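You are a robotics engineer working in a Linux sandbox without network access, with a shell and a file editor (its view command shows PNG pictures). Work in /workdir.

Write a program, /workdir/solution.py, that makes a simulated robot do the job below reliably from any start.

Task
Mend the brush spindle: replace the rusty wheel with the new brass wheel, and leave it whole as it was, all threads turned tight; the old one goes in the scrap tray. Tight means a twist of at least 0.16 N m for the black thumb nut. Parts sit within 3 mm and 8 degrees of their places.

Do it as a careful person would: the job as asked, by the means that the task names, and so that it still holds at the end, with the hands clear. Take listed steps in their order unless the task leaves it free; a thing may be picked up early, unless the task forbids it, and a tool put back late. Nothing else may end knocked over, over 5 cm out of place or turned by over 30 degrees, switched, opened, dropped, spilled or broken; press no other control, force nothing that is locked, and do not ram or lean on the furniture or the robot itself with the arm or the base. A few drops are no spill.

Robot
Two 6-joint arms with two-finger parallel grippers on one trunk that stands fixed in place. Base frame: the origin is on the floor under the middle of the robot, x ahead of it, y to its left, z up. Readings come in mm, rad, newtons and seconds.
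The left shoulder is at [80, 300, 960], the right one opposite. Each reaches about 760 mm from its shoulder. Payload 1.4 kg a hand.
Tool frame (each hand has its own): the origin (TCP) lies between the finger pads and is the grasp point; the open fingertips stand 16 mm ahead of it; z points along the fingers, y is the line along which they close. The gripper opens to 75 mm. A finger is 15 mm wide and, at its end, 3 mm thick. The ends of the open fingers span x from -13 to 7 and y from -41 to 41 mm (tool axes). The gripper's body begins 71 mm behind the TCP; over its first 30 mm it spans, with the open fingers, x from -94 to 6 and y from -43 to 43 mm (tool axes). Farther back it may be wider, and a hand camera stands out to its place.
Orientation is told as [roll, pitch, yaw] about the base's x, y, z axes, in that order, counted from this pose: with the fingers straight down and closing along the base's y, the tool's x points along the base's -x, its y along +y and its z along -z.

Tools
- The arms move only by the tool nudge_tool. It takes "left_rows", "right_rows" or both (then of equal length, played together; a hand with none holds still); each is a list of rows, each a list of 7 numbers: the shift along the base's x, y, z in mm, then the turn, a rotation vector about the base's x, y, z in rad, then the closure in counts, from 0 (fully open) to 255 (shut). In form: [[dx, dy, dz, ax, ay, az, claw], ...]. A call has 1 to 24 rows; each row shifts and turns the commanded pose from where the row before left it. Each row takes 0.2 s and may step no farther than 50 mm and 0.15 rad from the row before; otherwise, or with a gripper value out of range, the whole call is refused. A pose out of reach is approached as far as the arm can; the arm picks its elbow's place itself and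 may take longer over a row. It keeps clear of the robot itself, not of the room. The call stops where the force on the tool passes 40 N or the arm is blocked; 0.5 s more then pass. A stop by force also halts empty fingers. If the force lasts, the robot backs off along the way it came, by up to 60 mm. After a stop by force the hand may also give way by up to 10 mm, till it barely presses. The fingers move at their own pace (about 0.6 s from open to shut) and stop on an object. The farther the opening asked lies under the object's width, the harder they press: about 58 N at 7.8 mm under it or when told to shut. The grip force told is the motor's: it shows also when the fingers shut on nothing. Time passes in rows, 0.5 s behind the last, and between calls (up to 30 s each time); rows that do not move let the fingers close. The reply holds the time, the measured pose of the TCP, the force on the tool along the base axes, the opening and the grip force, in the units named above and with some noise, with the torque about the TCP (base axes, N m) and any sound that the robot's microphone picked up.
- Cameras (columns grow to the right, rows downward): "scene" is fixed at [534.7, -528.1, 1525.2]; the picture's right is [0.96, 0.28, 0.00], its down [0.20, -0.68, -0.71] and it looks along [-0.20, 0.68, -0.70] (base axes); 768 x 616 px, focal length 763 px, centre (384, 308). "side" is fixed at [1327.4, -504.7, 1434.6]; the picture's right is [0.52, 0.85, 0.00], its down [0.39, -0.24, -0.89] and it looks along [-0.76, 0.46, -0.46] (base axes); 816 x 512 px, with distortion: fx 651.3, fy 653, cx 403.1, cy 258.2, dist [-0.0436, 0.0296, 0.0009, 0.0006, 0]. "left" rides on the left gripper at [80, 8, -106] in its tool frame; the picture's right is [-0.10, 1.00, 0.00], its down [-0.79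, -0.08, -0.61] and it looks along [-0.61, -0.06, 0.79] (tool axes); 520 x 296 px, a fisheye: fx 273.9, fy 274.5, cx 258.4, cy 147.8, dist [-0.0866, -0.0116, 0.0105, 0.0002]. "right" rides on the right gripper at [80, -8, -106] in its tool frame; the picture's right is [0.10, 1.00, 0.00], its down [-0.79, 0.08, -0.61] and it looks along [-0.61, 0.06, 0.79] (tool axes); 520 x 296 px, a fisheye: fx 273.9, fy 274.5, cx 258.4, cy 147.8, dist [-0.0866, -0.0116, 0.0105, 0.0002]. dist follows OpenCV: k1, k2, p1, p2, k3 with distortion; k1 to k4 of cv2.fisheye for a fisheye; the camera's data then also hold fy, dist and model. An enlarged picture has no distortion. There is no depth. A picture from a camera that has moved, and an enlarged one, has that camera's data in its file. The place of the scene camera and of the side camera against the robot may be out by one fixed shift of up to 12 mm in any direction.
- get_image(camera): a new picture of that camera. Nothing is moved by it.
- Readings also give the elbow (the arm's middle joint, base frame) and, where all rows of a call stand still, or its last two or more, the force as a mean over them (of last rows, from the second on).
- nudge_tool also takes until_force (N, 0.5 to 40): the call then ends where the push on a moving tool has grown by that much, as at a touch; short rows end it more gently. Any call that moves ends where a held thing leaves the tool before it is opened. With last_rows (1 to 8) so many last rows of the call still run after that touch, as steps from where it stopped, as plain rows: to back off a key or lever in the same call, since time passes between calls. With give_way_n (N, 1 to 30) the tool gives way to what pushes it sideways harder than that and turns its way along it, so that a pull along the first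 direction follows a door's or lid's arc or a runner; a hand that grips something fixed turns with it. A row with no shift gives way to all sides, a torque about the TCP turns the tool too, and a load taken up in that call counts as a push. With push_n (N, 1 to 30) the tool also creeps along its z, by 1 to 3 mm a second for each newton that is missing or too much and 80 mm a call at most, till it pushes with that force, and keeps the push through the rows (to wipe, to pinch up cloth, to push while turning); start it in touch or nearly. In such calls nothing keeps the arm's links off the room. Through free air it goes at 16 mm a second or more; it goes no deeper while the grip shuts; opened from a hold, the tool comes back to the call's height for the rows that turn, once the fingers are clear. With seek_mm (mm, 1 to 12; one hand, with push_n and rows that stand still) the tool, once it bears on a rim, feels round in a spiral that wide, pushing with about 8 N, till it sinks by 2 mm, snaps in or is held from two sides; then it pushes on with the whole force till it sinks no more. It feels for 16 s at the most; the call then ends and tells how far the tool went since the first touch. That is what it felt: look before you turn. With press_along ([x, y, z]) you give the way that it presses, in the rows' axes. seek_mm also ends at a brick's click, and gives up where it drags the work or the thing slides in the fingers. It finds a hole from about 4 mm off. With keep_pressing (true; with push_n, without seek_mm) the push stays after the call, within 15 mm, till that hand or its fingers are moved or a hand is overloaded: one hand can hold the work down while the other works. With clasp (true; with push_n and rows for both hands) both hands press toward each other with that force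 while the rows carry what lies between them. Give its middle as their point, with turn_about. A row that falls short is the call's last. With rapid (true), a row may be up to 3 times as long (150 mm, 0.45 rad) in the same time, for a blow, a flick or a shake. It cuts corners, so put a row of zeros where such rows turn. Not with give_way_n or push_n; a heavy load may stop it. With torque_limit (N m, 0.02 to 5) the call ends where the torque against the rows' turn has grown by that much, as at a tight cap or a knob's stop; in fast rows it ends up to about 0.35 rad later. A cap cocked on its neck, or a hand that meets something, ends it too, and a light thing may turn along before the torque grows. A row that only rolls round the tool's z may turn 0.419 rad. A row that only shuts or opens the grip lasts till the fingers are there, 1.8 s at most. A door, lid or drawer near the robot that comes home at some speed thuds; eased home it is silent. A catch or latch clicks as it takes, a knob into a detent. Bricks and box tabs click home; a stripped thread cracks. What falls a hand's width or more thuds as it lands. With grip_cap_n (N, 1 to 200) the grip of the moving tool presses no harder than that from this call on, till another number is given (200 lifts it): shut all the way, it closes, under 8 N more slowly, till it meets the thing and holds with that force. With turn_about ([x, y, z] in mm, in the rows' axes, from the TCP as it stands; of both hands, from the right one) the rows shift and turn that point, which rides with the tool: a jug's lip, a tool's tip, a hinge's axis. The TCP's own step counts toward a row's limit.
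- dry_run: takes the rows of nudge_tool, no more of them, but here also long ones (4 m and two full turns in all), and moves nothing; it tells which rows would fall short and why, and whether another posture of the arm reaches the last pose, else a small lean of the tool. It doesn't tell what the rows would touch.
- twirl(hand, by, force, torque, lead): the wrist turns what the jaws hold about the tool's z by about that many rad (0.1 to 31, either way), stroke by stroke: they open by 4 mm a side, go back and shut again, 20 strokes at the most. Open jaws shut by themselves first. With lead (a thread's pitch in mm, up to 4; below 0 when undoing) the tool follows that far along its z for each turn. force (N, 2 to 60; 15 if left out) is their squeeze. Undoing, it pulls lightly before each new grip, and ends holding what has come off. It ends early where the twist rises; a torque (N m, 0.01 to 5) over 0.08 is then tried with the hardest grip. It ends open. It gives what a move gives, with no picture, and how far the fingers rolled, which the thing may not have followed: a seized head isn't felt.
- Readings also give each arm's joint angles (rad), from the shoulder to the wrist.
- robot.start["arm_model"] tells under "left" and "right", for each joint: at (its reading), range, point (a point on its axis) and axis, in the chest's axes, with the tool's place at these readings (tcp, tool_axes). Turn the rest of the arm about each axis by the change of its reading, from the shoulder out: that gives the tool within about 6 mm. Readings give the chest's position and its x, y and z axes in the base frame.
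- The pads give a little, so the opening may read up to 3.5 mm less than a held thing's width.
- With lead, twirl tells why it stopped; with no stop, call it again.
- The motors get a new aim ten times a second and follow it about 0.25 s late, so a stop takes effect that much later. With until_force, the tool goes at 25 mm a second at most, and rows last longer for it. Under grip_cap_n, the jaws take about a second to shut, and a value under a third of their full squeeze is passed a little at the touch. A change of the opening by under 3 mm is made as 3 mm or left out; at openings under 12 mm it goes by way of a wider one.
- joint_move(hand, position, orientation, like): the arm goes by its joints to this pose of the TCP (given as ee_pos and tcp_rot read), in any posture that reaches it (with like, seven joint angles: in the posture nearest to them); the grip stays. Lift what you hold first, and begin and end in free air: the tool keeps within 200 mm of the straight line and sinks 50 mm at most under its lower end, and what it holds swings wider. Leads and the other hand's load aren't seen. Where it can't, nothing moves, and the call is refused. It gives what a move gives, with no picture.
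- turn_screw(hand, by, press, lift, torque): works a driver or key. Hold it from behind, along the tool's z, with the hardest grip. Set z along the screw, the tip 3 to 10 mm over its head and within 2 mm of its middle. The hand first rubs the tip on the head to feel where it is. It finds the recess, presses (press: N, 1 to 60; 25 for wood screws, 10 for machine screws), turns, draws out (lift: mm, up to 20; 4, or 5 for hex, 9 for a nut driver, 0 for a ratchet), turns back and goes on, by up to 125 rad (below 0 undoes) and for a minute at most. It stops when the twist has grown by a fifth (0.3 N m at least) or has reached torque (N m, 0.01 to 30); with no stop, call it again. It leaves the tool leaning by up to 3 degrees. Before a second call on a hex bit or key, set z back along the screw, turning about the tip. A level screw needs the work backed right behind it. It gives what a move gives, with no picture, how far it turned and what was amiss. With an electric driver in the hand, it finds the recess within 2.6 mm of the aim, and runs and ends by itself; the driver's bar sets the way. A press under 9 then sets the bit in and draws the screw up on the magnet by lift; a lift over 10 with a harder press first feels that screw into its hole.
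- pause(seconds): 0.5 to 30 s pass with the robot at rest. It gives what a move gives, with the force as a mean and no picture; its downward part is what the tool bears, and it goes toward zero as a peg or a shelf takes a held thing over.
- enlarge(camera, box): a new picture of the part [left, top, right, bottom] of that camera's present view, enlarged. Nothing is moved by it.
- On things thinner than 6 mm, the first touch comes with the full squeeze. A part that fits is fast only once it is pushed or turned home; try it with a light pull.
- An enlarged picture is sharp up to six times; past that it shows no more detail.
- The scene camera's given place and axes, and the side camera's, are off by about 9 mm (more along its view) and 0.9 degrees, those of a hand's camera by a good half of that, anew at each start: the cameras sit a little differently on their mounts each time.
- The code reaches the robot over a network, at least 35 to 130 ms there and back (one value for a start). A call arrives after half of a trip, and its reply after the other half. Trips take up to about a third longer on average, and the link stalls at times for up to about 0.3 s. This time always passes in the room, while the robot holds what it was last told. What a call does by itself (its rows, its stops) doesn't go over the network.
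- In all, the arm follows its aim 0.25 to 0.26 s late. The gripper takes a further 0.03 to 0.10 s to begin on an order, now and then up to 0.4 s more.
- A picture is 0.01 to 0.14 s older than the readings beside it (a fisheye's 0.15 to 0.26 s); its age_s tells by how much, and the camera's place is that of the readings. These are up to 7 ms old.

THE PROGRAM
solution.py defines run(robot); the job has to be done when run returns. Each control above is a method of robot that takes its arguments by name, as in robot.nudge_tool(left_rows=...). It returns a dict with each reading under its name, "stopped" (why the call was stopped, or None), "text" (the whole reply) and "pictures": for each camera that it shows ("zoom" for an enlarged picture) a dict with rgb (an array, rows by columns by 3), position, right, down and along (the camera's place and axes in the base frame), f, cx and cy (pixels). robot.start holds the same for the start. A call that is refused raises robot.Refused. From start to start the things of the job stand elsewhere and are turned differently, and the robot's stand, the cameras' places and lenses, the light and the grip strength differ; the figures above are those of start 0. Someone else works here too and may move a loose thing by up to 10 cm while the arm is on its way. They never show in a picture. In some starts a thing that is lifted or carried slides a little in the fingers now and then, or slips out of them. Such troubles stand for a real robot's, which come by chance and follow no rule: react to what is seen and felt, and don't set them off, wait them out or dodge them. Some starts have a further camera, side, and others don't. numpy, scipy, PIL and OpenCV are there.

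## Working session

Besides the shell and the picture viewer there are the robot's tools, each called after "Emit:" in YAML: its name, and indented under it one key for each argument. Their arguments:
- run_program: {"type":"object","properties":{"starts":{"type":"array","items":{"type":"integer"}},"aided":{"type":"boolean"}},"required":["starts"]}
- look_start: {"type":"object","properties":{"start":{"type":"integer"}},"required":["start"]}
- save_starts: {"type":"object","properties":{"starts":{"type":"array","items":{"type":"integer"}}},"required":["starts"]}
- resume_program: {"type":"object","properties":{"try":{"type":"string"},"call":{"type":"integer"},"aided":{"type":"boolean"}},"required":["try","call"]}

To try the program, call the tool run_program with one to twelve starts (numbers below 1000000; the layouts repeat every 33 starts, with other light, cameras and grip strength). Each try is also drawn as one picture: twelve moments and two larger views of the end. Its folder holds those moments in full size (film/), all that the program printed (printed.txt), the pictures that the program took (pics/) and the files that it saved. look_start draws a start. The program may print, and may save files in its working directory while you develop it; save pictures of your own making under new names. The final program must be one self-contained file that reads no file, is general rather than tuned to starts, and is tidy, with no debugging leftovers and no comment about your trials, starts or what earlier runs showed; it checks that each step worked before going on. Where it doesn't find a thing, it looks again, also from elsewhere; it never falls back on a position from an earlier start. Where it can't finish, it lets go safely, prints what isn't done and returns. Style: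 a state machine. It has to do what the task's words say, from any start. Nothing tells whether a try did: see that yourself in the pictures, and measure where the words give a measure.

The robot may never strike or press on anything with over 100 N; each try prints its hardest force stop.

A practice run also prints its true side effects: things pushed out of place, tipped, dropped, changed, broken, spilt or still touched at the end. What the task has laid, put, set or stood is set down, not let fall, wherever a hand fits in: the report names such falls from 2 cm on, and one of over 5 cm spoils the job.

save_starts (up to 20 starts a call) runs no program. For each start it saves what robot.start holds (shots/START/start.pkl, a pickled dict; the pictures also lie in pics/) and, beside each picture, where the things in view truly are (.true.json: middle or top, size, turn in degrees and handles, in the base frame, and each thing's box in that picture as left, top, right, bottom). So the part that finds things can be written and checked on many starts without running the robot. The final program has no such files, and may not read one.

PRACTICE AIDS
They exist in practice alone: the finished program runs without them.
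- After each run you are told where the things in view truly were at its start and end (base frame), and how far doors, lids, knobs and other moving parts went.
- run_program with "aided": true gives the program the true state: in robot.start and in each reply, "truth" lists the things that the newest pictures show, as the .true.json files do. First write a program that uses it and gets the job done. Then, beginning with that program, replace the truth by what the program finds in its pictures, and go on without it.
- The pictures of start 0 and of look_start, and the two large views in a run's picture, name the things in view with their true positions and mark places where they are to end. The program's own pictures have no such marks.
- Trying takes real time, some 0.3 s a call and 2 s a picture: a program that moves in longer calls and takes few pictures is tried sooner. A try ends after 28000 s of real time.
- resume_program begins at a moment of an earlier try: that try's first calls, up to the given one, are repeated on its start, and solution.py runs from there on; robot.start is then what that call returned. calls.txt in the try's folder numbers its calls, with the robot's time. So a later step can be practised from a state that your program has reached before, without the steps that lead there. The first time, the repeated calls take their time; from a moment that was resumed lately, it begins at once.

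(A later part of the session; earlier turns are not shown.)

```bash
cd /workdir/dev; cat p5_hand.py
```

```text
# ---------------------------------------------------------------- what a hand can do

# Past SEEING_TILT the hand camera sees what lies between the fingers nearly edge-on.
LEAST_TILT, SEEING_TILT, MOST_TILT = 0.26, 0.55, 0.76
HOVER, TRAVEL = 42.0, 145.0
CARRY_GRIP = 40
# Turn from the heading, slant of the sight line, height of the fingertips.
SPINDLE_VIEWS = [(0, 0.6, 190), (0.7, 0.62, 170), (-0.7, 0.62, 170), (0, 0.85, 160), (0, 0.42, 165),
                 (1.2, 0.6, 155), (-1.2, 0.6, 155)]
# Turn from the heading to the spindle, distance from the shoulder.
LOOKOUTS = [(0, 360), (0.6, 310), (-0.55, 400), (-0.1, 270), (-0.3, 520), (0.45, 480), (-1.0, 330)]


def hand_at(point, yaw, tilt):
    """The tool pose that brings the middle between the fingertips to a point."""
    axes = hand_axes(yaw, tilt)
    return Pose(point - axes @ FINGERTIP, axes)


class Hand(Arm):
    """An arm together with what it has seen of the bench, all in its own frame."""

    def __init__(self, robot, side):
        super().__init__(robot, side)
        self.spindle = self.bench = self.wood = None
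        self.places = {}
        self.held = self.hold = None

    @property
    def tilt(self):
        return np.arccos(-self.pose.R[2, 2])

    def hidden(self, view, points):
        """Which points the fingers and their load hide."""
        hidden = self.behind_fingers(view, points)
        return hidden | behind_discs(view, points, self.pose @ self.hold, self.held.discs) if self.held else hidden

    def covered(self, view, points):
        """Which points the hand or the spindle hides."""
        return self.hidden(view, points) | behind_discs(view, points, self.spindle, STACK_DISCS)

    # ---- ways and stances

    def clearance(self, pose, opening, others=()):
        """The least gap between the hand, with its load, and the spindle or the other parts."""
        corners = self.finger_points(opening)
        shares = np.linspace(0, 1, 4)[:, None, None, None, None]
        sections = corners[..., :2, :] + shares * (corners[..., 2:, :] - corners[..., :2, :])
        points = [sections, (sections[:, :, 1:] + sections[:, :, :-1]) / 2,
                  [[x, y, -71] for x in np.linspace(-94, 6, 6) for y in (-20, 0, 20)],
                  self.mount.p + circle(20, 0, 8), self.mount.p * [0.5, 1, 1], self.mount.p + [10, 0, 15]]
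        if self.held:
            points.append(self.hold.apply(self.held.outline(0)))
        points = pose.apply(np.vstack([np.reshape(group, (-1, 3)) for group in points]))
        local = self.spindle.inverse().apply(points)
        gaps = [(np.linalg.norm(np.maximum(abs(local[:, :2]) - PLATE_HALF, 0), axis=1), local[:, 2] - PLATE_TOP)]
        gaps += [(flat_distance(local, [0, 0]) - radius, local[:, 2] - top) for top, radius in STACK_DISCS]
        gaps += [(flat_distance(points, self.places[part]) - part.radius, local[:, 2] - part.height)
                 for part in others]
        return min(np.hypot(np.maximum(aside, 0), np.maximum(above, 0)).min() for aside, above in gaps)

    def raised(self, pose, height):
        return pose.shifted(UP * max(self.bench + height - pose.apply(FINGERTIP)[2], 0))

    def travel(self, goal):
        """Goes up, across as low as the spindle allows, and down."""
        for height in (HOVER, 75, 110, TRAVEL):
            start, end = self.raised(self.pose, height), self.raised(goal, height)
            if min(self.clearance(pose, self.opening) for pose in [start] + line(start, end, 15)) > 20:
                break
        if start.p[2] > self.pose.p[2] + 5:
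            self.go(start, pace=10)
        self.go(end, goal)

    def retire(self):
        """Draws back in front of its shoulder."""
        home = Pose(self.chain.shoulder + [220, 0, 40], hand_axes(0, 0.1))
        self.go(home) if self.bench is None else self.travel(home)

    def least_tilt(self, *points):
        """How far the fingers must tilt outward for their tips to reach these points."""
        for tilt in np.arange(LEAST_TILT, MOST_TILT + 0.2, 0.05):
            if min(self.room(hand_at(point, self.chain.heading(point), tilt)) for point in points) > 0.07:
                return tilt
        raise OutOfReach('the %s arm does not reach that far' % self.side)

    def stance(self, place, opening, tilt, part=None):
        """A tool pose at a place on the bench that is in reach and keeps clear of all else."""
        others = [other for other in self.places if other is not part]
        ways = sorted(itertools.product(np.arange(min(tilt, MOST_TILT), MOST_TILT + 0.01, 0.1), np.arange(-4, 5) * 0.4),
                      key=lambda way: 3 * way[0] + abs(way[1]))
        poses = [hand_at(place + UP * 2, self.chain.heading(place) + turn, tilt) for tilt, turn in ways]
        for pose in sorted(poses, key=lambda pose: -min(self.clearance(pose, opening, others), 10)):
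            if self.reaches(pose.shifted(UP * HOVER), pose):
                return pose
        raise OutOfReach('the %s hand finds no stance' % self.side)

    def viewpoint(self, point, turn=0.0, slant=0.6, height=TRAVEL + 10):
        """A pose in reach from which the camera sees a point short of the fingers, or None."""
        ways = sorted(itertools.product(np.arange(0.3, 1.2, 0.06), (0, 0.6, -0.6, 1.2, -1.2)),
                      key=lambda way: abs(way[0] - slant) + abs(way[1]) / 2)
        for slant, swing in ways:
            yaw = self.chain.heading(point) + turn + swing
            pose = hand_at(point + UP * height, yaw, max(slant - 0.36, 0))
            eye, ahead = (pose @ self.mount).p - point, rotation(UP * yaw)[:, 0]
            pose = pose.shifted(-ahead * (eye[2] * np.tan(slant) + eye @ ahead))
            if flat_distance(pose.p, self.chain.shoulder) > 170 and self.reaches(pose):
                return pose
        return None

    def lookouts(self, near=None):
        """Moves to one place after another to search from, and gives the view from each."""
        wishes = [] if near is None else [(near, 0, 0.55, 170)]
        for turn, distance in LOOKOUTS:
            way = rotation(UP * (self.chain.heading(self.spindle.p) + turn))[:, 0]
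            wishes.append((self.chain.shoulder * [1, 1, 0] + way * distance + UP * self.bench, 0, 0.5, 235))
        wishes += [(self.spindle.p, turn, 0.45, 200) for turn in (1.3, -1.3)]
        for wish in wishes:
            pose = self.viewpoint(*wish)
            if pose:
                self.travel(pose)
                yield self.look()

    # ---- the spindle

    def adopt_spindle(self, pose):
        """Takes a fit of the spindle as upright through the shaft's top, with the least turn."""
        yaw = pose.yaw if self.spindle is None else self.spindle.yaw + (
            (pose.yaw - self.spindle.yaw + np.pi / 2) % np.pi - np.pi / 2)
        self.spindle = Pose(pose.apply(UP * SHAFT_TOP) - UP * SHAFT_TOP, rotation(UP * yaw))

    def spot_spindle(self):
        """Searches the hand camera's and the fixed cameras' whole views for the spindle."""
        fixed = [name for name in ('scene', 'side') if name in self.robot.start['pictures']]
        for heading in (None, 0, -0.5, 0.5, -1.0, 1.0):
            if heading is not None:
                self.go(Pose(self.chain.shoulder + rotation(UP * heading) @ [250, 0, 60], hand_axes(heading, 0.2)))
            for camera in [self.side] + fixed:
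                view = self.look() if camera == self.side else View(
                    self.robot.get_image(camera=camera)['pictures'][camera])
                for patch in plate_patches(view)[:2]:
                    zoom = enlarged(self.robot, camera, view, patch, np.ptp(patch, axis=0).max() / 4)
                    span = np.ptp(zoom.project(view.pose.p + view.rays(patch)), axis=0).max()
                    fit = search_plate(zoom, span / np.linalg.norm(1.8 * PLATE_HALF))
                    if fit:
                        return self.adopt_spindle(fit.pose)
        raise Setback('the spindle is not in sight')

    def sight_spindle(self, *wish):
        """Views the whole plate from a viewpoint; gives the view and the plate's pose in it, or None."""
        pose = self.viewpoint(self.spindle.p, *wish)
        if pose is None:
            return None
        self.go(pose) if self.bench is None else self.travel(pose)
        view = self.look(self.spindle.apply(np.vstack([PLATE_HOLES * [1.35, 1.5, 1], circle(20, STACK_TOP)])), 8)
        fit = fit_plate(view, self.spindle, [4, 4, 4, 0.02, 0.02, 0.02], (4, 2, 1, 0.7), self.hidden)
        if fit.share < 0.7 or fit.count < 65:
            fit = search_plate(view, view.scale(self.spindle.p), self.hidden)
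        if fit is None:
            self.spot_spindle()
            return None
        flipped = np.cos(fit.pose.yaw - self.spindle.yaw) < 0
        self.adopt_spindle(fit.pose)
        return view, fit.pose @ Pose(R=rotation(UP * np.pi * flipped))

    def learn(self, count):
        """Views the spindle from several sides, and so learns its place and the arm's own errors."""
        sightings = []
        self.grip(FULL_OPENING)
        for wish in SPINDLE_VIEWS * 3:
            sighted = self.sight_spindle(*wish)
            if sighted is None:
                continue
            view, pose = sighted
            logs = Plan(view, pose.p, 120, 3, self.covered)
            hues = (logs.logs[..., [0, 2]] - logs.logs[..., 1:2])[logs.seen]
            self.wood = np.median(hues[(hues[:, 0] > 0.08) & (hues[:, 0] < 0.45)], axis=0)
            sightings.append((self.angles, view.pose.inverse() @ pose))
            if len(self.finger_matches) < 2:
                self.measure_fingers()
            while (spindle := self.calibrate(sightings, pose)) is None:
                del sightings[0]
            self.spindle = spindle
            if len(sightings) >= count and self.finger_matches:
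                self.bench = spindle.p[2]
                return
        raise Setback('the %s arm cannot measure the spindle' % self.side)

    def refind_spindle(self):
        """Takes a fresh look at the spindle from afar; gives the view."""
        for wish in SPINDLE_VIEWS:
            sighted = self.sight_spindle(*wish)
            if sighted:
                return sighted[0]
        raise Setback('the spindle is not in sight')

    def track_spindle(self):
        """Corrects the spindle's place from right above it; gives the view."""
        view = self.look(self.spindle.apply(np.vstack([PLATE_HOLES * [1.2, 1.3, 1], circle(22, STACK_TOP + 8)])))
        fit = fit_plate(view, self.spindle, [3, 3, 2, 0.002, 0.002, 0.03], (4, 2, 1, 0.7), self.hidden)
        trace('track', fit.count, round(fit.share, 2), self.spindle.step_to(fit.pose)[:3], fit.doubt[:3])
        if fit.share < 0.6 or fit.count < 25:
            raise Setback('the spindle is not where it was')
        self.adopt_spindle(fit.pose)
        return view

    def height_on_shaft(self, view, part):
        """The height of the part's lower face, where it is the topmost on the shaft; else None."""
        if part is NUT:
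            fits = [fit_part(view, NUT, self.spindle.shifted(UP * height), [0.1, 0.1, 4, 0.002, 0.002, 0], self.hidden)
                    for height in (102, 105, 108, 111)]
            fit = max(fits, key=lambda fit: fit.count if fit else 0)
            return fit and fit.pose.p[2] - self.spindle.p[2]
        shaft = [(height, 8) for height in range(62, 112, 4)]
        heights, shares = np.arange(SHAFT_TOP + 2, part.seat - 3, -2), []
        for height in heights:
            plan = Plan(view, self.spindle.p + UP * (height + part.height), part.radius, 1.5,
                        lambda view, points: self.hidden(view, points) | behind_discs(view, points, self.spindle, shaft))
            radius = flat_distance(plan.points, self.spindle.p)
            face = plan.seen & (radius > 9) & (radius < part.radius - 3)
            shares.append((plan.tints(self.wood)[face] == part.tint).sum() / max(face.sum(), 50))
        height = heights[np.argmax(shares > np.max(shares) - 0.1)]
        trace('on shaft', part.name, height - part.seat, max(shares))
        if max(shares) < 0.55:
            return None
        return part.seat if height < part.seat + 10 else height - 5

    # ---- loose parts

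    def sight_part(self, part, place):
        """The pose of a part that lies near a place, from an enlarged picture, or None."""
        view = self.look(place + part.outline(14))
        plan = Plan(view, place + UP * part.height, part.radius + 30, 1, self.covered)
        for spot, lean in itertools.product(part_spots(plan, self.wood, part)[:2], (0.005, 0.3)):
            fit = fit_part(view, part, Pose(spot), [3, 3, 0.5 + 10 * lean, lean, lean, 0], self.behind_fingers)
            if fit:
                return fit.pose
        return None

    def spot_part(self, part, view):
        """Looks for a part in a wide view and notes its place; tells whether it is there."""
        centre = view.pose.p * [1, 1, 0] + UP * (self.bench + part.height)
        for spot in part_spots(Plan(view, centre, 450, 1.5, self.covered), self.wood, part)[:3]:
            taken = [flat_distance(spot, place) < 15 for other, place in self.places.items() if other is not part]
            pose = None if any(taken) and part.tint != GREY else self.sight_part(part, spot)
            if pose:
                self.places[part] = pose.p * [1, 1, 0] + UP * self.bench
                return True
        return False

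    def find(self, part):
        if not any(self.spot_part(part, view) for view in self.lookouts(self.places.pop(part, None))):
            raise Setback('the %s is not in sight' % part.name)

    def pick(self, part, tilt):
        """Takes a part up from the bench, with the fingertips right down on what it lies on."""
        opening = min(2 * part.radius + 16, FULL_OPENING)
        self.grip(opening)
        for attempt in range(4):
            if attempt or part not in self.places:
                self.find(part)
            place = self.places[part]
            stance = self.stance(place, opening, max(tilt, self.least_tilt(place, place + UP * HOVER)), part)
            self.travel(stance.shifted(UP * HOVER))
            seen = self.sight_part(part, place)
            if seen and flat_distance(seen.p, place) < 14:
                break
        else:
            raise Setback('the %s does not stay in its place' % part.name)
        for _ in range(3):
            self.lower(stance.shifted((seen.p - place) * [1, 1, 0] - UP * 20))
            floor = self.tip - UP * FINGERTIP_HALF * np.sin(self.tilt)
            seen = self.sight_part(part, floor) if self.tilt < SEEING_TILT else Pose(floor)
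            trace('touch', part.name, floor[2] - self.bench, seen and seen.p - floor)
            if seen is None or flat_distance(seen.p, floor) > 14:
                raise Setback('the %s is not between the fingers' % part.name)
            if abs((seen.p - floor) * [1, 1, 0] @ self.pose.R / [2.2, 4, 9]).max() < 1:
                break
            self.go(self.pose.shifted(UP * 14), pace=7)
        self.clasp(part, seen.p[2])
        del self.places[part]
        self.go(self.pose.shifted(UP * HOVER), pace=8)
        self.check_hold()

    def clasp(self, part, height, force=CARRY_GRIP):
        """Shuts the fingers on a part whose lower face is at that height."""
        self.grip(0, grip_cap_n=force)
        self.send([self.aim] * 2)
        if abs(self.opening - 2 * part.radius + 1) > 2.5 + (part is not NUT):
            self.grip(2 * part.radius + 14)
            raise Setback('the fingers missed the %s' % part.name)
        self.held, self.hold = part, self.pose.inverse() @ Pose(self.tip * [1, 1, 0] + UP * height)

    def check_hold(self):
        """Measures how the load lies in the fingers; tells whether it could be seen."""
        part, guess = self.held, self.pose @ self.hold
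        if self.opening < 2 * part.radius - 8:
            raise Setback('the %s has slipped out' % part.name)
        if self.hold.lean < np.pi - SEEING_TILT:
            return False
        view = self.look(guess.apply(part.outline(10)))
        plan = Plan(view, guess.p + UP * part.height, part.radius + 22, 1, self.behind_fingers)
        spots = [guess.p] + list(part_spots(plan, self.wood, part)[:2])
        for rock in (0, 0.25, -0.25, 0.5, -0.5):
            axes = rotation(self.pose.R[:, 1] * rock) @ guess.R
            starts = [Pose(spot + (guess.R - axes)[:, 2] * part.height, axes) for spot in spots]
            fits = [fit_part(view, part, start, [4, 4, 4, 0.15, 0.15, 0.15], self.behind_fingers) for start in starts]
            if any(fits):
                fit = max(filter(None, fits), key=lambda fit: fit.count)
                trace('hold', part.name, fit.found(0), fit.found(1), guess.step_to(fit.pose)[:3], np.degrees(fit.pose.lean))
                self.hold = self.pose.inverse() @ fit.pose
                return True
        trace('hold', part.name, 'not seen')
        return False

    def carrying(self, point, turn=0.0):
        """The tool pose that has the load stand upright on a point."""
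        axes = hand_axes(self.chain.heading(point) + turn, 0)
        axes = righting(axes @ self.hold.R[:, 2]) @ axes
        return Pose(point - axes @ self.hold.p, axes)

    def put(self, place, stance, gap):
        """Sets the load down on a place and opens the fingers by gap; gives whether it stood firm there."""
        part = self.held
        self.travel(stance.shifted(UP * HOVER))
        self.check_hold()
        self.lower(stance.shifted((place - (stance @ self.hold).p) * [1, 1, 0] - UP * 16))
        rest = self.pose @ self.hold
        height = min(rest.apply(part.outline(0))[:, 2].min(), self.tip[2]) - place[2]
        trace('put', part.name, height, rest.p - place)
        if height > 8:
            self.go(self.pose.shifted(UP * HOVER), pace=10)
            return False
        self.places[part] = rest.p * [1, 1, 0] + UP * place[2]
        self.let_go(gap)
        self.go(self.pose.shifted(UP * HOVER), pace=10)
        return True

    def let_go(self, gap=14):
        self.grip(2 * self.held.radius + gap)
        self.held = None

    def check_grip(self):
        """Notes a lost load, and where to look for it first."""
        self.send([self.aim] * 3)
        if self.held and self.opening < 2 * self.held.radius - 8:
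            self.places[self.held] = self.tip * [1, 1, 0] + UP * self.bench
            self.held = None

    def rise(self):
        """Goes straight up till the hand is clear of what it worked on."""
        if self.bench is not None:
            near = flat_distance(self.tip, self.spindle.p) < 60
            self.go(self.raised(self.pose, TRAVEL if near else HOVER), pace=7)
        self.take_aim()

    def take_places(self, other):
        """Takes over where the other hand has seen the loose parts."""
        frames = self.spindle @ other.spindle.inverse()
        self.places = {part: frames.apply(place) for part, place in other.places.items()}
```

```bash
cd /workdir/dev; cat p6_job.py
```

```text
# ---------------------------------------------------------------- the job

OLD_STACK = [RUSTY_WHEEL, RED_WHEEL, FLANGE, NUT]
NEW_STACK = [BRASS_WHEEL, RED_WHEEL, FLANGE, NUT]
GRIP_DEPTH = {RUSTY_WHEEL: 1.5, BRASS_WHEEL: 1.5, RED_WHEEL: 3.8, FLANGE: 2.8, NUT: 5.0}
SWING = 1.55
TWIST_GRIP = 30
TIGHT = 0.16
MOST_STATES, MOST_SETBACKS = 150, 5


class Job:
    """The state machine: each state does one step and gives the next state."""

    def __init__(self, robot):
        self.left, self.right = Hand(robot, 'left'), Hand(robot, 'right')
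        self.hand, self.part, self.stack = self.left, NUT, list(OLD_STACK)
        self.board = self.board_centre = self.tray = None
        self.scrapped = self.tight = self.regrip = self.askew = False

    def run(self, state=None):
        state, setbacks = state or self.choose, 0
        for _ in range(MOST_STATES):
            try:
                trace('STATE', state.__name__, job=self)
                state = state()
            except (Setback, self.left.robot.Refused) as setback:
                print('Setback:', setback)
                state, setbacks = self.recover, setbacks + 1
            if state is None:
                return
            if setbacks > MOST_SETBACKS:
                break
        self.give_up()

    def choose(self):
        if self.board is None:
            return self.survey
        if self.right.held:
            return self.lay_in_tray
        if self.left.held:
            wanted = self.stack + [self.part] == NEW_STACK[:len(self.stack) + 1]
            return self.mount if wanted and not self.regrip else self.park
        if RUSTY_WHEEL in self.stack or self.askew:
            self.part = self.stack[-1]
            return self.unscrew if self.part is NUT else self.take_off
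        if not self.scrapped:
            self.part = RUSTY_WHEEL
            return self.take_scrap
        if self.stack != NEW_STACK:
            self.part = NEW_STACK[len(self.stack)]
            return self.fetch
        return self.finish if self.tight else self.tighten

    def use(self, hand):
        """Gives the bench over to one hand; the other draws back."""
        if hand is not self.hand:
            self.hand.retire()
            if hand.bench is None:
                hand.spindle = self.hand.spindle
                hand.learn(4)
                trace('learnt', hand.spindle.p, np.degrees(hand.offsets), hand.told_mount.step_to(hand.mount)[:3], hand.wood)
            else:
                hand.refind_spindle()
            hand.take_places(self.hand)
            self.hand = hand
        return hand

    # ---- getting to know the bench

    def survey(self):
        hand = self.left
        self.right.retire()
        hand.spot_spindle()
        hand.learn(7)
        trace('learnt', hand.spindle.p, np.degrees(hand.offsets), hand.told_mount.step_to(hand.mount)[:3], hand.wood)
        self.board_centre, self.board = hand.spindle.p, False
        for view in itertools.islice(hand.lookouts(), 3):
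            self.map_board(view)
            if BRASS_WHEEL not in hand.places:
                hand.spot_part(BRASS_WHEEL, view)
        return self.choose

    def map_board(self, view):
        """Notes where the view shows bare wood; gives the cells and how far each lies from all else."""
        plan = Plan(view, self.board_centre, 480, 4, self.left.covered)
        self.board = np.where(plan.seen, plan.tints(self.left.wood) == WOOD, self.board)
        return plan.points, 4 * ndimage.distance_transform_edt(ndimage.median_filter(self.board, 3))

    def free_place(self, part, cells, space):
        """A free place on the board: for the rusty wheel near the right arm, else near the spindle."""
        hand = self.left
        for other, place in hand.places.items():
            space = np.minimum(space, flat_distance(cells, place) - other.radius - 12)
        from_spindle, from_shoulder = (flat_distance(cells, p) for p in (hand.spindle.p, hand.chain.shoulder))
        from_right = flat_distance(cells, self.right.chain.shoulder)
        if part is RUSTY_WHEEL:
            cost = from_right - 1.5 * np.minimum(space, 62)
        else:
            kept_free = 0 if self.scrapped else from_right[space > 45].min(initial=700) + 110
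            cost = (from_spindle + 0.3 * from_shoulder - 2 * np.minimum(space, 66)
                    + 2 * np.maximum(kept_free - from_right, 0))
        cost = cost + 3 * np.maximum(150 - from_spindle, 0) + 3 * np.maximum(260 - from_shoulder, 0)
        cost[space < part.radius + 14] = np.inf
        while np.isfinite(cost.min()):
            place = cells.reshape(-1, 3)[cost.argmin()]
            if hand.room(hand_at(place + UP * HOVER, hand.chain.heading(place), hand.tilt)) > 0.08:
                return place
            cost[flat_distance(cells, place) < 12] = np.inf
        raise Setback('there is no room for the %s' % part.name)

    # ---- taking apart

    def shaft_pose(self, height, turn=0.0):
        """The left tool's pose with the fingertips at a height on the spindle's axis."""
        hand = self.left
        tilt = hand.least_tilt(hand.spindle.p + UP * TRAVEL)
        return hand_at(hand.spindle.p + UP * height, hand.chain.heading(hand.spindle.p) + turn, tilt)

    def straddle(self, part, turn=0.0):
        """Brings the open fingers round the topmost part; gives the part's height."""
        hand = self.left
        hand.grip(2 * part.radius + 14)
        if flat_distance(hand.tip, hand.spindle.p) < 6 and part is NUT and hand.tip[2] < hand.bench + STACK_TOP:
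            hand.go(self.shaft_pose(hand.tip[2] - hand.spindle.p[2], turn))
        else:
            hand.travel(self.shaft_pose(TRAVEL, turn))
        height = hand.height_on_shaft(hand.track_spindle(), part)
        if height is None:
            raise Setback('the %s is not on the shaft' % part.name)
        goal = self.shaft_pose(height + GRIP_DEPTH[part], turn)
        if hand.pose.p[2] > goal.p[2] + 25:
            hand.go(goal.shifted(UP * 18), pace=10)
        if hand.pose.p[2] > goal.p[2] + 5 and hand.lower(goal.shifted(UP)) > 4:
            raise Setback('the fingers do not get round the %s' % part.name)
        hand.settle(goal, 0.8)
        return height

    def twist(self, start, end):
        """Turns the gripped nut about the shaft, along its thread."""
        hand = self.left
        centre, grip = hand.spindle.p * [1, 1, 0] + UP * hand.tip[2], hand.pose
        tilt, heading = hand.tilt, hand.chain.heading(hand.spindle.p)
        turns = np.linspace(start, end, int(abs(end - start) / 0.14) + 2)[1:]
        hand.follow([hand_at(centre + UP * (turn - start) * PITCH / (2 * np.pi), heading + turn, tilt) for turn in turns])

    def comes_off(self):
        """Pulls lightly on the gripped nut; where it does not follow alone, eases off again."""
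        hand = self.left
        aim, low, base = hand.aim, hand.tip[2], hand.spindle.p[2]
        while hand.tip[2] < low + 3 and -hand.lag < hand.drag + 5:
            hand.send([hand.aim.shifted(UP * 2)])
        trace('pull', hand.tip[2] - low, hand.lag, hand.drag)
        if hand.tip[2] >= low + 3:
            hand.track_spindle()
            if hand.spindle.p[2] < base + 1.5:
                return True
            hand.lower(hand.pose.shifted(UP * (low - hand.tip[2])))
        else:
            hand.send([aim])
        return False

    def unscrew(self):
        hand, heights = self.left, []
        for _ in range(18):
            height = self.straddle(NUT, -SWING)
            heights.append(height)
            stuck = len(heights) > 2 and height < min(heights[-3] + 0.6, SHAFT_TOP - 2)
            hand.clasp(NUT, hand.spindle.p[2] + height, TWIST_GRIP * (1 + stuck))
            self.twist(-SWING, SWING)
            trace('stroke', round(height, 2), hand.twist, hand.tip - hand.spindle.p)
            if height + SWING * PITCH / np.pi > SHAFT_TOP - 0.5 and self.comes_off():
                return self.lift_off
            hand.let_go()
        raise Setback('the nut does not come off')

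    def take_off(self):
        hand, part = self.left, self.stack[-1]
        height = self.straddle(part)
        hand.clasp(part, hand.spindle.p[2] + height)
        return self.lift_off

    def lift_off(self):
        hand = self.left
        self.stack.pop()
        self.askew = False
        top = hand.raised(hand.pose, TRAVEL)
        hand.go(top.shifted((hand.spindle.p - (hand.pose @ hand.hold).p) * [1, 1, 0]), pace=6)
        hand.check_hold()
        hand.track_spindle()
        return self.choose

    def park(self):
        hand, part = self.left, self.left.held
        tilt = hand.tilt
        place = self.free_place(part, *self.map_board(hand.look()))
        for _ in range(3):
            stance = hand.stance(place, 2 * part.radius + 14, tilt)
            stance = stance.shifted(UP * (place[2] - (stance @ hand.hold).p[2]))
            hand.travel(stance.shifted(UP * 100))
            cells, space = self.map_board(hand.look())
            if space.ravel()[flat_distance(cells, place).argmin()] > part.radius + 10 and hand.put(place, stance, 14):
                self.regrip = False
                return self.choose
            space[flat_distance(cells, place) < 50] = 0
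            place = self.free_place(part, cells, space)
        raise Setback('the %s cannot be set down' % part.name)

    # ---- the scrap

    def view_tray(self, place):
        """Views the tray from close by; gives its place, or None where it is not near there."""
        hand = self.right
        for _ in range(3):
            pose = None if place is None else hand.viewpoint(place, 0, 0.7, 140)
            if pose is None:
                break
            hand.travel(pose)
            before, place = place, tray_place(hand.look(), hand.spindle.p, hand.wood, hand.hidden)
            if place is not None and flat_distance(place, before) < 25:
                return place
        return None

    def find_tray(self):
        hand = self.right
        hints = (tray_place(view, hand.spindle.p, hand.wood, hand.hidden) for view in hand.lookouts())
        for hint in itertools.chain([self.tray], hints):
            self.tray = self.view_tray(hint)
            if self.tray is not None:
                return
        raise Setback('the scrap tray is not in sight')

    def take_scrap(self):
        hand = self.use(self.right)
        if self.tray is None:
            self.find_tray()
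        tilt = hand.least_tilt(self.tray, self.tray + UP * HOVER) - 0.05
        try:
            hand.pick(RUSTY_WHEEL, tilt)
        except OutOfReach:
            return self.fetch
        return self.choose

    def lay_in_tray(self):
        hand = self.right
        self.find_tray()
        tilt = max(np.pi - hand.hold.lean, hand.least_tilt(self.tray, self.tray + UP * HOVER))
        stance = hand_at(self.tray, hand.chain.heading(self.tray), tilt)
        if not hand.put(self.tray, stance.shifted(self.tray - (stance @ hand.hold).p), 8):
            raise Setback('the rusty wheel does not go into the tray')
        return self.check_scrap

    def check_scrap(self):
        hand = self.right
        hand.grip(FULL_OPENING)
        self.find_tray()
        wheel = hand.sight_part(RUSTY_WHEEL, hand.places[RUSTY_WHEEL])
        trace('scrap', self.tray, wheel and wheel.p)
        if wheel is None or flat_distance(self.tray, wheel.p) > 32 or wheel.lean > 0.15:
            raise Setback('the rusty wheel does not lie in the tray')
        self.scrapped = True
        return self.choose

    # ---- putting together

    def fetch(self):
        hand = self.use(self.left)
        hand.pick(self.part, hand.least_tilt(hand.spindle.p + UP * TRAVEL))
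        return self.choose

    def mount(self):
        hand, part = self.left, self.left.held
        turn = SWING if part is NUT else 0
        hand.travel(hand.carrying(hand.spindle.p + UP * TRAVEL, turn))
        hand.track_spindle()
        seen = hand.check_hold()
        tip = hand.hold.inverse().apply(FINGERTIP)
        if not seen or (hand.pose @ hand.hold).lean > 0.14 or np.hypot(*tip[:2]) > 5 or not 0 < tip[2] < 7:
            self.regrip = True
            raise Setback('the %s has slid in the fingers' % part.name)
        seat = SHAFT_TOP - 2 if part is NUT else part.seat
        for shift in [np.zeros(3)] + list(circle(1.2, 0, 4)) + list(circle(2.2, 0, 7)):
            def pose(height):
                return hand.carrying(hand.spindle.p + shift + UP * height, turn)
            hand.lower(pose(SHAFT_TOP + 3))
            trace('over', hand.pose.step_to(pose(SHAFT_TOP + 3))[:3])
            left = hand.lower(pose(seat - 6), 0.4) - 6
            trace('down', part.name, round(left, 1), hand.pose.step_to(pose(seat))[:3], hand.drag)
            if left < (1.5 if part is NUT else 3):
                break
            hand.go(pose(SHAFT_TOP + 18), pace=8)
            hand.check_hold()
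        else:
            raise Setback('the %s does not go onto the shaft' % part.name)
        if part is NUT:
            return self.start_thread
        hand.let_go()
        self.stack.append(part)
        hand.go(self.shaft_pose(TRAVEL), pace=10)
        if hand.height_on_shaft(hand.track_spindle(), part) != part.seat:
            raise Setback('the %s is not on its seat' % part.name)
        return self.choose

    def start_thread(self):
        hand = self.left
        self.twist(SWING, -SWING)
        trace('started', hand.twist, (hand.pose @ hand.hold).p - hand.spindle.p)
        if self.comes_off():
            raise Setback('the nut has not caught the thread')
        hand.let_go()
        self.stack.append(NUT)
        return self.choose

    def tighten(self):
        hand, idle = self.left, []
        for _ in range(20):
            height = self.straddle(NUT, SWING)
            hand.clasp(NUT, hand.spindle.p[2] + height, TWIST_GRIP)
            near = height < NUT.seat + 1.3
            turns, twists = np.linspace(SWING, -SWING, 16 if near else 4), []
            for start, end in zip(turns, turns[1:]):
                self.twist(start, end)
                twists.append(hand.twist)
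                if near and sum(twist > np.median(idle or [0.08]) + TIGHT for twist in twists) >= 3:
                    self.tight = True
                    break
            trace('stroke', round(height, 2), np.array(twists), hand.tip - hand.spindle.p)
            idle += [] if near else twists
            hand.let_go()
            if self.tight:
                return self.choose
        raise Setback('the nut does not get tight')

    def finish(self):
        hand = self.left
        hand.go(self.shaft_pose(TRAVEL), pace=10)
        height = hand.height_on_shaft(hand.track_spindle(), NUT)
        trace('final', height)
        if height is None or abs(height - NUT.seat) > 1:
            self.tight = False
            raise Setback('the nut is not on its seat')
        hand.retire()
        print('The spindle is mended and the rusty wheel lies in the scrap tray.')
        return None

    # ---- when a step fails

    def come_free(self):
        """Lifts the working hand clear; a nut that is still on the thread stays there."""
        hand = self.hand
        hand.check_grip()
        if hand.held is NUT and flat_distance(hand.tip, hand.spindle.p) < 10 and (
                hand.tip[2] < hand.spindle.p[2] + STACK_TOP and not self.comes_off()):
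            hand.let_go()
        hand.rise()
        self.stack = [part for part in self.stack if part is not hand.held]

    def recover(self):
        """Finds out where the spindle and the part that was being handled now are."""
        hand = self.hand
        self.come_free()
        if self.board is None or hand is self.right:
            return self.choose
        hand.refind_spindle()
        if not hand.held:
            hand.grip(FULL_OPENING)
            hand.travel(self.shaft_pose(TRAVEL))
            height = hand.height_on_shaft(hand.track_spindle(), self.part)
            if height is None:
                hand.find(self.part)
            else:
                hand.places.pop(self.part, None)
            self.stack = [part for part in self.stack if part is not self.part] + [self.part] * (height is not None)
            self.askew = self.part is not NUT and height not in (None, self.part.seat)
        return self.choose

    def give_up(self):
        hand = self.hand
        for step in (self.come_free, self.set_down, hand.retire):
            try:
                step()
            except (Setback, hand.robot.Refused) as setback:
                print('Setback:', setback)
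        undone = ['lay the rusty wheel in the scrap tray'] * (not self.scrapped)
        undone += ['take the %s off' % part.name for part in self.stack[::-1] if RUSTY_WHEEL in self.stack]
        undone += ['mount the ' + part.name for part in NEW_STACK if part not in self.stack or RUSTY_WHEEL in self.stack]
        print('Not done:', ', '.join(undone + ['tighten the nut']))

    def set_down(self):
        """Puts down whatever the working hand holds, on the board."""
        hand = self.hand
        if hand.held and hand is self.left:
            self.park()
        elif hand.held:
            hand.lower(hand.pose.shifted(UP * (hand.bench - 20 - hand.tip[2])))
            hand.let_go()


def run(robot):
    Job(robot).run()
```

```bash
cd /workdir/dev; cat devlog.py; cat hh.py; cat cal.py; cat shw.py; cat r2.py; cat lib.py; ls ../runs | tail -20
```

```text
# ---- development only
import pickle as _pickle, traceback as _tb, sys as _sys, base64 as _b64, zlib as _zl
np.set_printoptions(precision=2,suppress=True,linewidth=190)
class _Logged:
    def __init__(s,robot): s._r=robot; s.start=robot.start; s.Refused=robot.Refused; s.log=[]; s.tag=''; s.last=robot.start; s.truth={}; s.job=None; s.n=0
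    def __getattr__(s,name):
        def call(**k):
            if len(s.log)>=LIMIT: raise RuntimeError('dev call limit')
            o=getattr(s._r,name)(**k); s.n+=1
            if 'left_ee_pos' in o: s.last=o
            for t in o.get('truth',[]):
                if 'centre' in t and any(w in t['name'] for w in('wheel','flange','thumb nut','green brush','scrap tray')): s.truth[t['name']]=t
            extra=None
            if s.job and k.get('camera') in('left','right'):
                h=getattr(s.job,k['camera']); c=h.pose@h.mount
                extra=dict(cam=(c.p,c.R),tool=(h.pose.p,h.pose.R),opening=h.opening,spindle=h.spindle and (h.spindle.p,h.spindle.R),wood=h.wood,held=h.held and h.held.name,hold=h.hold and (h.hold.p,h.hold.R),by=[f.name for f in _tb.extract_stack()[-6:-1]],truth=dict(s.truth))
            if o.get('stopped'): print('   !! stopped',s.n,o['stopped'])
            for key in o:
                if 'sound' in key or 'heard' in key: print('   !! sound',s.n,o[key])
            s.log.append((name,s.tag,k,{a:b for a,b in o.items() if a!='pictures'},o['pictures'],extra))
            return o
        return call
_R=None; _SNAP={}; LIMIT=1400
def _enc(x):
    if isinstance(x,Part): return ('Part',x.name)
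    if isinstance(x,_Logged): return ('Robot',)
    if isinstance(x,(Pose,Chain,Hand,Job)): return ('Obj',type(x).__name__,{k:_enc(v) for k,v in x.__dict__.items() if k not in('finger_matches',)})
    if isinstance(x,dict): return ('Dict',[(_enc(k),_enc(v)) for k,v in x.items()])
    if isinstance(x,list): return ('List',[_enc(v) for v in x])
    if isinstance(x,np.ndarray) and x.ndim==3: return ('Zeros',x.shape)
    return ('Val',x)
def _dec(x):
    k=x[0]
    if k=='Part': return next(p for p in OLD_STACK+NEW_STACK if p.name==x[1])
    if k=='Robot': return _R
    if k=='Obj':
        o=object.__new__(globals()[x[1]]); o.__dict__.update({a:_dec(b) for a,b in x[2].items()})
        if x[1]=='Hand': o.finger_matches=[]
        return o
    if k=='Dict': return {_dec(a):_dec(b) for a,b in x[1]}
    if k=='List': return [_dec(v) for v in x[1]]
    if k=='Zeros': return np.zeros(x[1],np.uint8)
    return x[1]
def trace(*a,job=None):
    if job:
        _R.job=job; _R.tag=a[1]
        if a[1]=='choose': return
        _SNAP[_R.n]=(a[1],_enc(job))
        print('==',_R.n,'t=%.0f'%_R.last['t'],a[1],[p.name.split()[0] for p in job.stack],job.hand.held and job.hand.held.name, [x[1:] for x in show(job.part.name.split()[0].replace('nut','black').replace('flange','silver'))])
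    else: print('  ',_R.n,*[round(float(v),2) if isinstance(v,(float,np.floating)) else v for v in a])
def show(*names):
    return [(n.split()[0],t['centre'],t['yaw'],t['tilt']) for n,t in _R.truth.items() if any(n.startswith(m) for m in names)]
_run=run
_OUT=[]; _print=print
def print(*a,file=None):
    _OUT.append(' '.join(map(str,a)))
    if _OUT[-1].startswith(('Setback','Not done','The spindle')): _print(_R.n,_OUT[-1][:90])
def run(robot):
    global _R
    _R=r=_Logged(robot)
    try:
        if 'RESUME' in globals():
            n,name,state,cams=_pickle.loads(_zl.decompress(_b64.b64decode(RESUME))); r.n=n
            job=r.job=_dec(state); job.hand=getattr(job,job.hand.side) if hasattr(job,'hand') else job.left; r.start=dict(robot.start,pictures={c:None for c in cams})
            if 'resumed' in globals(): resumed(r,job,name)
            else: job.run(getattr(job,name))
        else: _run(r)
    except Exception: print(_tb.format_exc()); _print(_OUT[-1][-200:])
    finally: open('trace.txt','w').write('\n'.join(_OUT)+'\n'); _pickle.dump((robot.start,r.log,globals().get('DEV'),_SNAP),open('log.pkl','wb'))
trace=lambda *a,**k:print('   ',*a)
exec(open('/workdir/dev/lib.py').read()); exec(open('/workdir/dev/p5_hand.py').read())
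def hand_of(v,x):
    h=object.__new__(Hand); tool=Pose(*x['tool'])
    class H(Hand): pose=tool
    h.__class__=H; h.opening=x['opening']; h.spindle=Pose(*x['spindle']); h.wood=x['wood']; h.mount=tool.inverse()@Pose(*x['cam'])
    h.held=next((p for p in(RUSTY_WHEEL,BRASS_WHEEL,RED_WHEEL,FLANGE,NUT) if p.name==x['held']),None); h.hold=x['hold'] and Pose(*x['hold']); h.bench=h.spindle.p[2]; h.places={}
    return h
def load(run): return pickle.load(open(f'/workdir/runs/{run}/log.pkl','rb'))
def calls(run,a,b,side='left',who=None):
    st,log,D,snap=load(run); n0=min(snap)
    for i,l in enumerate(log):
        n=i+1+n0
        if a<=n<=b:
            o=l[3]
            if l[0]=='nudge_tool':
                r=np.array(l[2].get(side+'_rows',[[0]*7])); T=[(t['centre'],t['yaw'],t['tilt']) for t in o.get('truth',[]) if who and who in t['name'] and 'centre' in t]
                print(n,len(r),r.sum(0)[:6],'->',o[side+'_ee_pos'],np.degrees(o[side+'_tcp_rot']).round(0),'F',o[side+'_ft_force'],'op',o[side+'_opening'],o.get('stopped') or '',T[:1] or '')
            else: print(n,l[0],o['text'][:150] if l[0]=='dry_run' else '')
def joints(run,side='left'):
    """per nudge: n, tag, rows, commanded joints, read joints, aim, reading"""
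    st,log,D,snap=load(run)
    class R: start=st
    h=Hand(R,side); aim=h.reading; out=[]
    for i,l in enumerate(log):
        if side+'_ee_pos' in l[3]: h.note(l[3])
        if l[0]=='nudge_tool' and side+'_rows' in l[2]:
            for r in l[2][side+'_rows']: aim=aim.changed(np.array(r[:6]))
            if l[3]['stopped']: aim=h.reading
            out.append((i+1,l[1],len(l[2][side+'_rows']),h.chain.solve(aim,h.angles),h.angles,aim,h.reading))
        if l[0]=='joint_move' and l[2]['hand']==side: aim=Pose(l[2]['position'],aim.R)
    return out
exec(open('/workdir/dev/hh.py').read())
class R: pass
def sightings(run,side='left',upto=10**9,maxn=7):
    st,log,D,snap=load(run); r=R(); r.start=st; h=Hand(r,side); S=[]; F=[]
    for i,l in enumerate(log[:upto]):
        if side+'_ee_pos' in l[3]: h.note(l[3])
        x=l[5]
        if x and l[2]['camera']==side and 'learn' in x['by']:
            v=View(list(l[4].values())[0],Pose(*x['cam'])); g=hand_of(v,x)
            if 'measure_fingers' in x['by']:
                h.look=lambda *a,v=v:View(v.lens,h.pose@h.mount); n=len(h.finger_matches); h.measure_fingers(); F.append(len(h.finger_matches)-n)
            elif len(S)<maxn:
                fit=fit_plate(v,g.spindle,[4,4,4,.02,.02,.02],(4,2,1,.7),g.hidden)
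                if fit.share<.7 or fit.count<65: fit=search_plate(v,v.scale(g.spindle.p),g.hidden)
                if fit is None: print('nofit',i+1); continue
                p=fit.pose
                if S and np.cos(p.yaw-S[0][2].yaw)<0: p=p@Pose(R=rotation(UP*np.pi))
                S.append((h.angles,v.pose.inverse()@p,p,fit.count,fit.share))
            else: break
    return h,S,F
if __name__=='__main__':
  for run in sys.argv[1:]:
    h,S,F=sightings(run)
    pl=h.calibrate([s[:2] for s in S],S[-1][2]); print(run,'fingers',F,'ok',pl is not None,np.degrees(h.offsets),h.told_mount.step_to(h.mount))
    if pl is not None:
      for s in S:
        e=(h.chain.pose(s[0]+h.offsets)@h.mount@s[1]@Pose(UP*70)).step_to(pl@Pose(UP*70)); print('   ',e[:3],np.degrees(e[3:]),s[3],round(s[4],2))
exec(open('/workdir/dev/lib.py').read())
# shw.py run first last [cols] [h]
P=pics(sys.argv[1]); a,b=int(sys.argv[2]),int(sys.argv[3])
sel=[lab(v.lens['rgb'],'%d %s'%(n,x['by'][-3:] if x else '')) for n,(v,x,l) in P.items() if a<=n<=b]
mont(sel,'/tmp/m.png',int(sys.argv[4]) if len(sys.argv)>4 else 4,int(sys.argv[5]) if len(sys.argv)>5 else 330)
def resumed(r,job,name): job.run(job.choose)
import pickle,sys,json,time
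sys.path.insert(0,'/workdir')
from mont import mont
from PIL import Image, ImageDraw
import os
for f in ['p1_geom.py','p2_fit.py','p3_arm.py']+(['p4_parts.py'] if os.path.exists('/workdir/dev/p4_parts.py') else []): exec(open('/workdir/dev/'+f).read())
np.set_printoptions(precision=2,suppress=True,linewidth=170)
def views(run):
    st,log,D=pickle.load(open(f'/workdir/runs/{run}/log.pkl','rb'))
    return st,log,D,[(v[0],View(v[1],Pose(v[2],v[3])),Pose(v[4],v[5]),v[6],v[7]) for v in D.get('views',[])]
def lab(rgb,t):
    im=Image.fromarray(np.clip(rgb,0,255).astype(np.uint8)); ImageDraw.Draw(im).text((3,3),t,fill=(255,255,0)); return np.array(im)
def rect(v,c,half=32,px=8):
    g=np.arange(-half,half,1/px); X,Y=np.meshgrid(g,g); u=v.project(c+np.stack([X,-Y,0*X],-1)).astype(np.float32)
    return cv2.remap(v.lens['rgb'],u[...,0],u[...,1],cv2.INTER_CUBIC)
def pics(run):
    st,log,D,snap=pickle.load(open(f'/workdir/runs/{run}/log.pkl','rb')); out={}
    n0=min(snap) if snap else 0
    for i,l in enumerate(log):
        if l[4]:
            p=list(l[4].values())[0]; x=l[5]
            out[i+1+n0]=(View(p,Pose(*x['cam']) if x else None),x,l)
    return out
003_start0
004_start0
004_start2
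005_start2
006_start2
007_start0
008_start0
009_start0
010_start0
011_start0
012_start0
013_start0
014_start0
015_start12
015_start13
015_start22
015_start24
015_start4
015_start6
```

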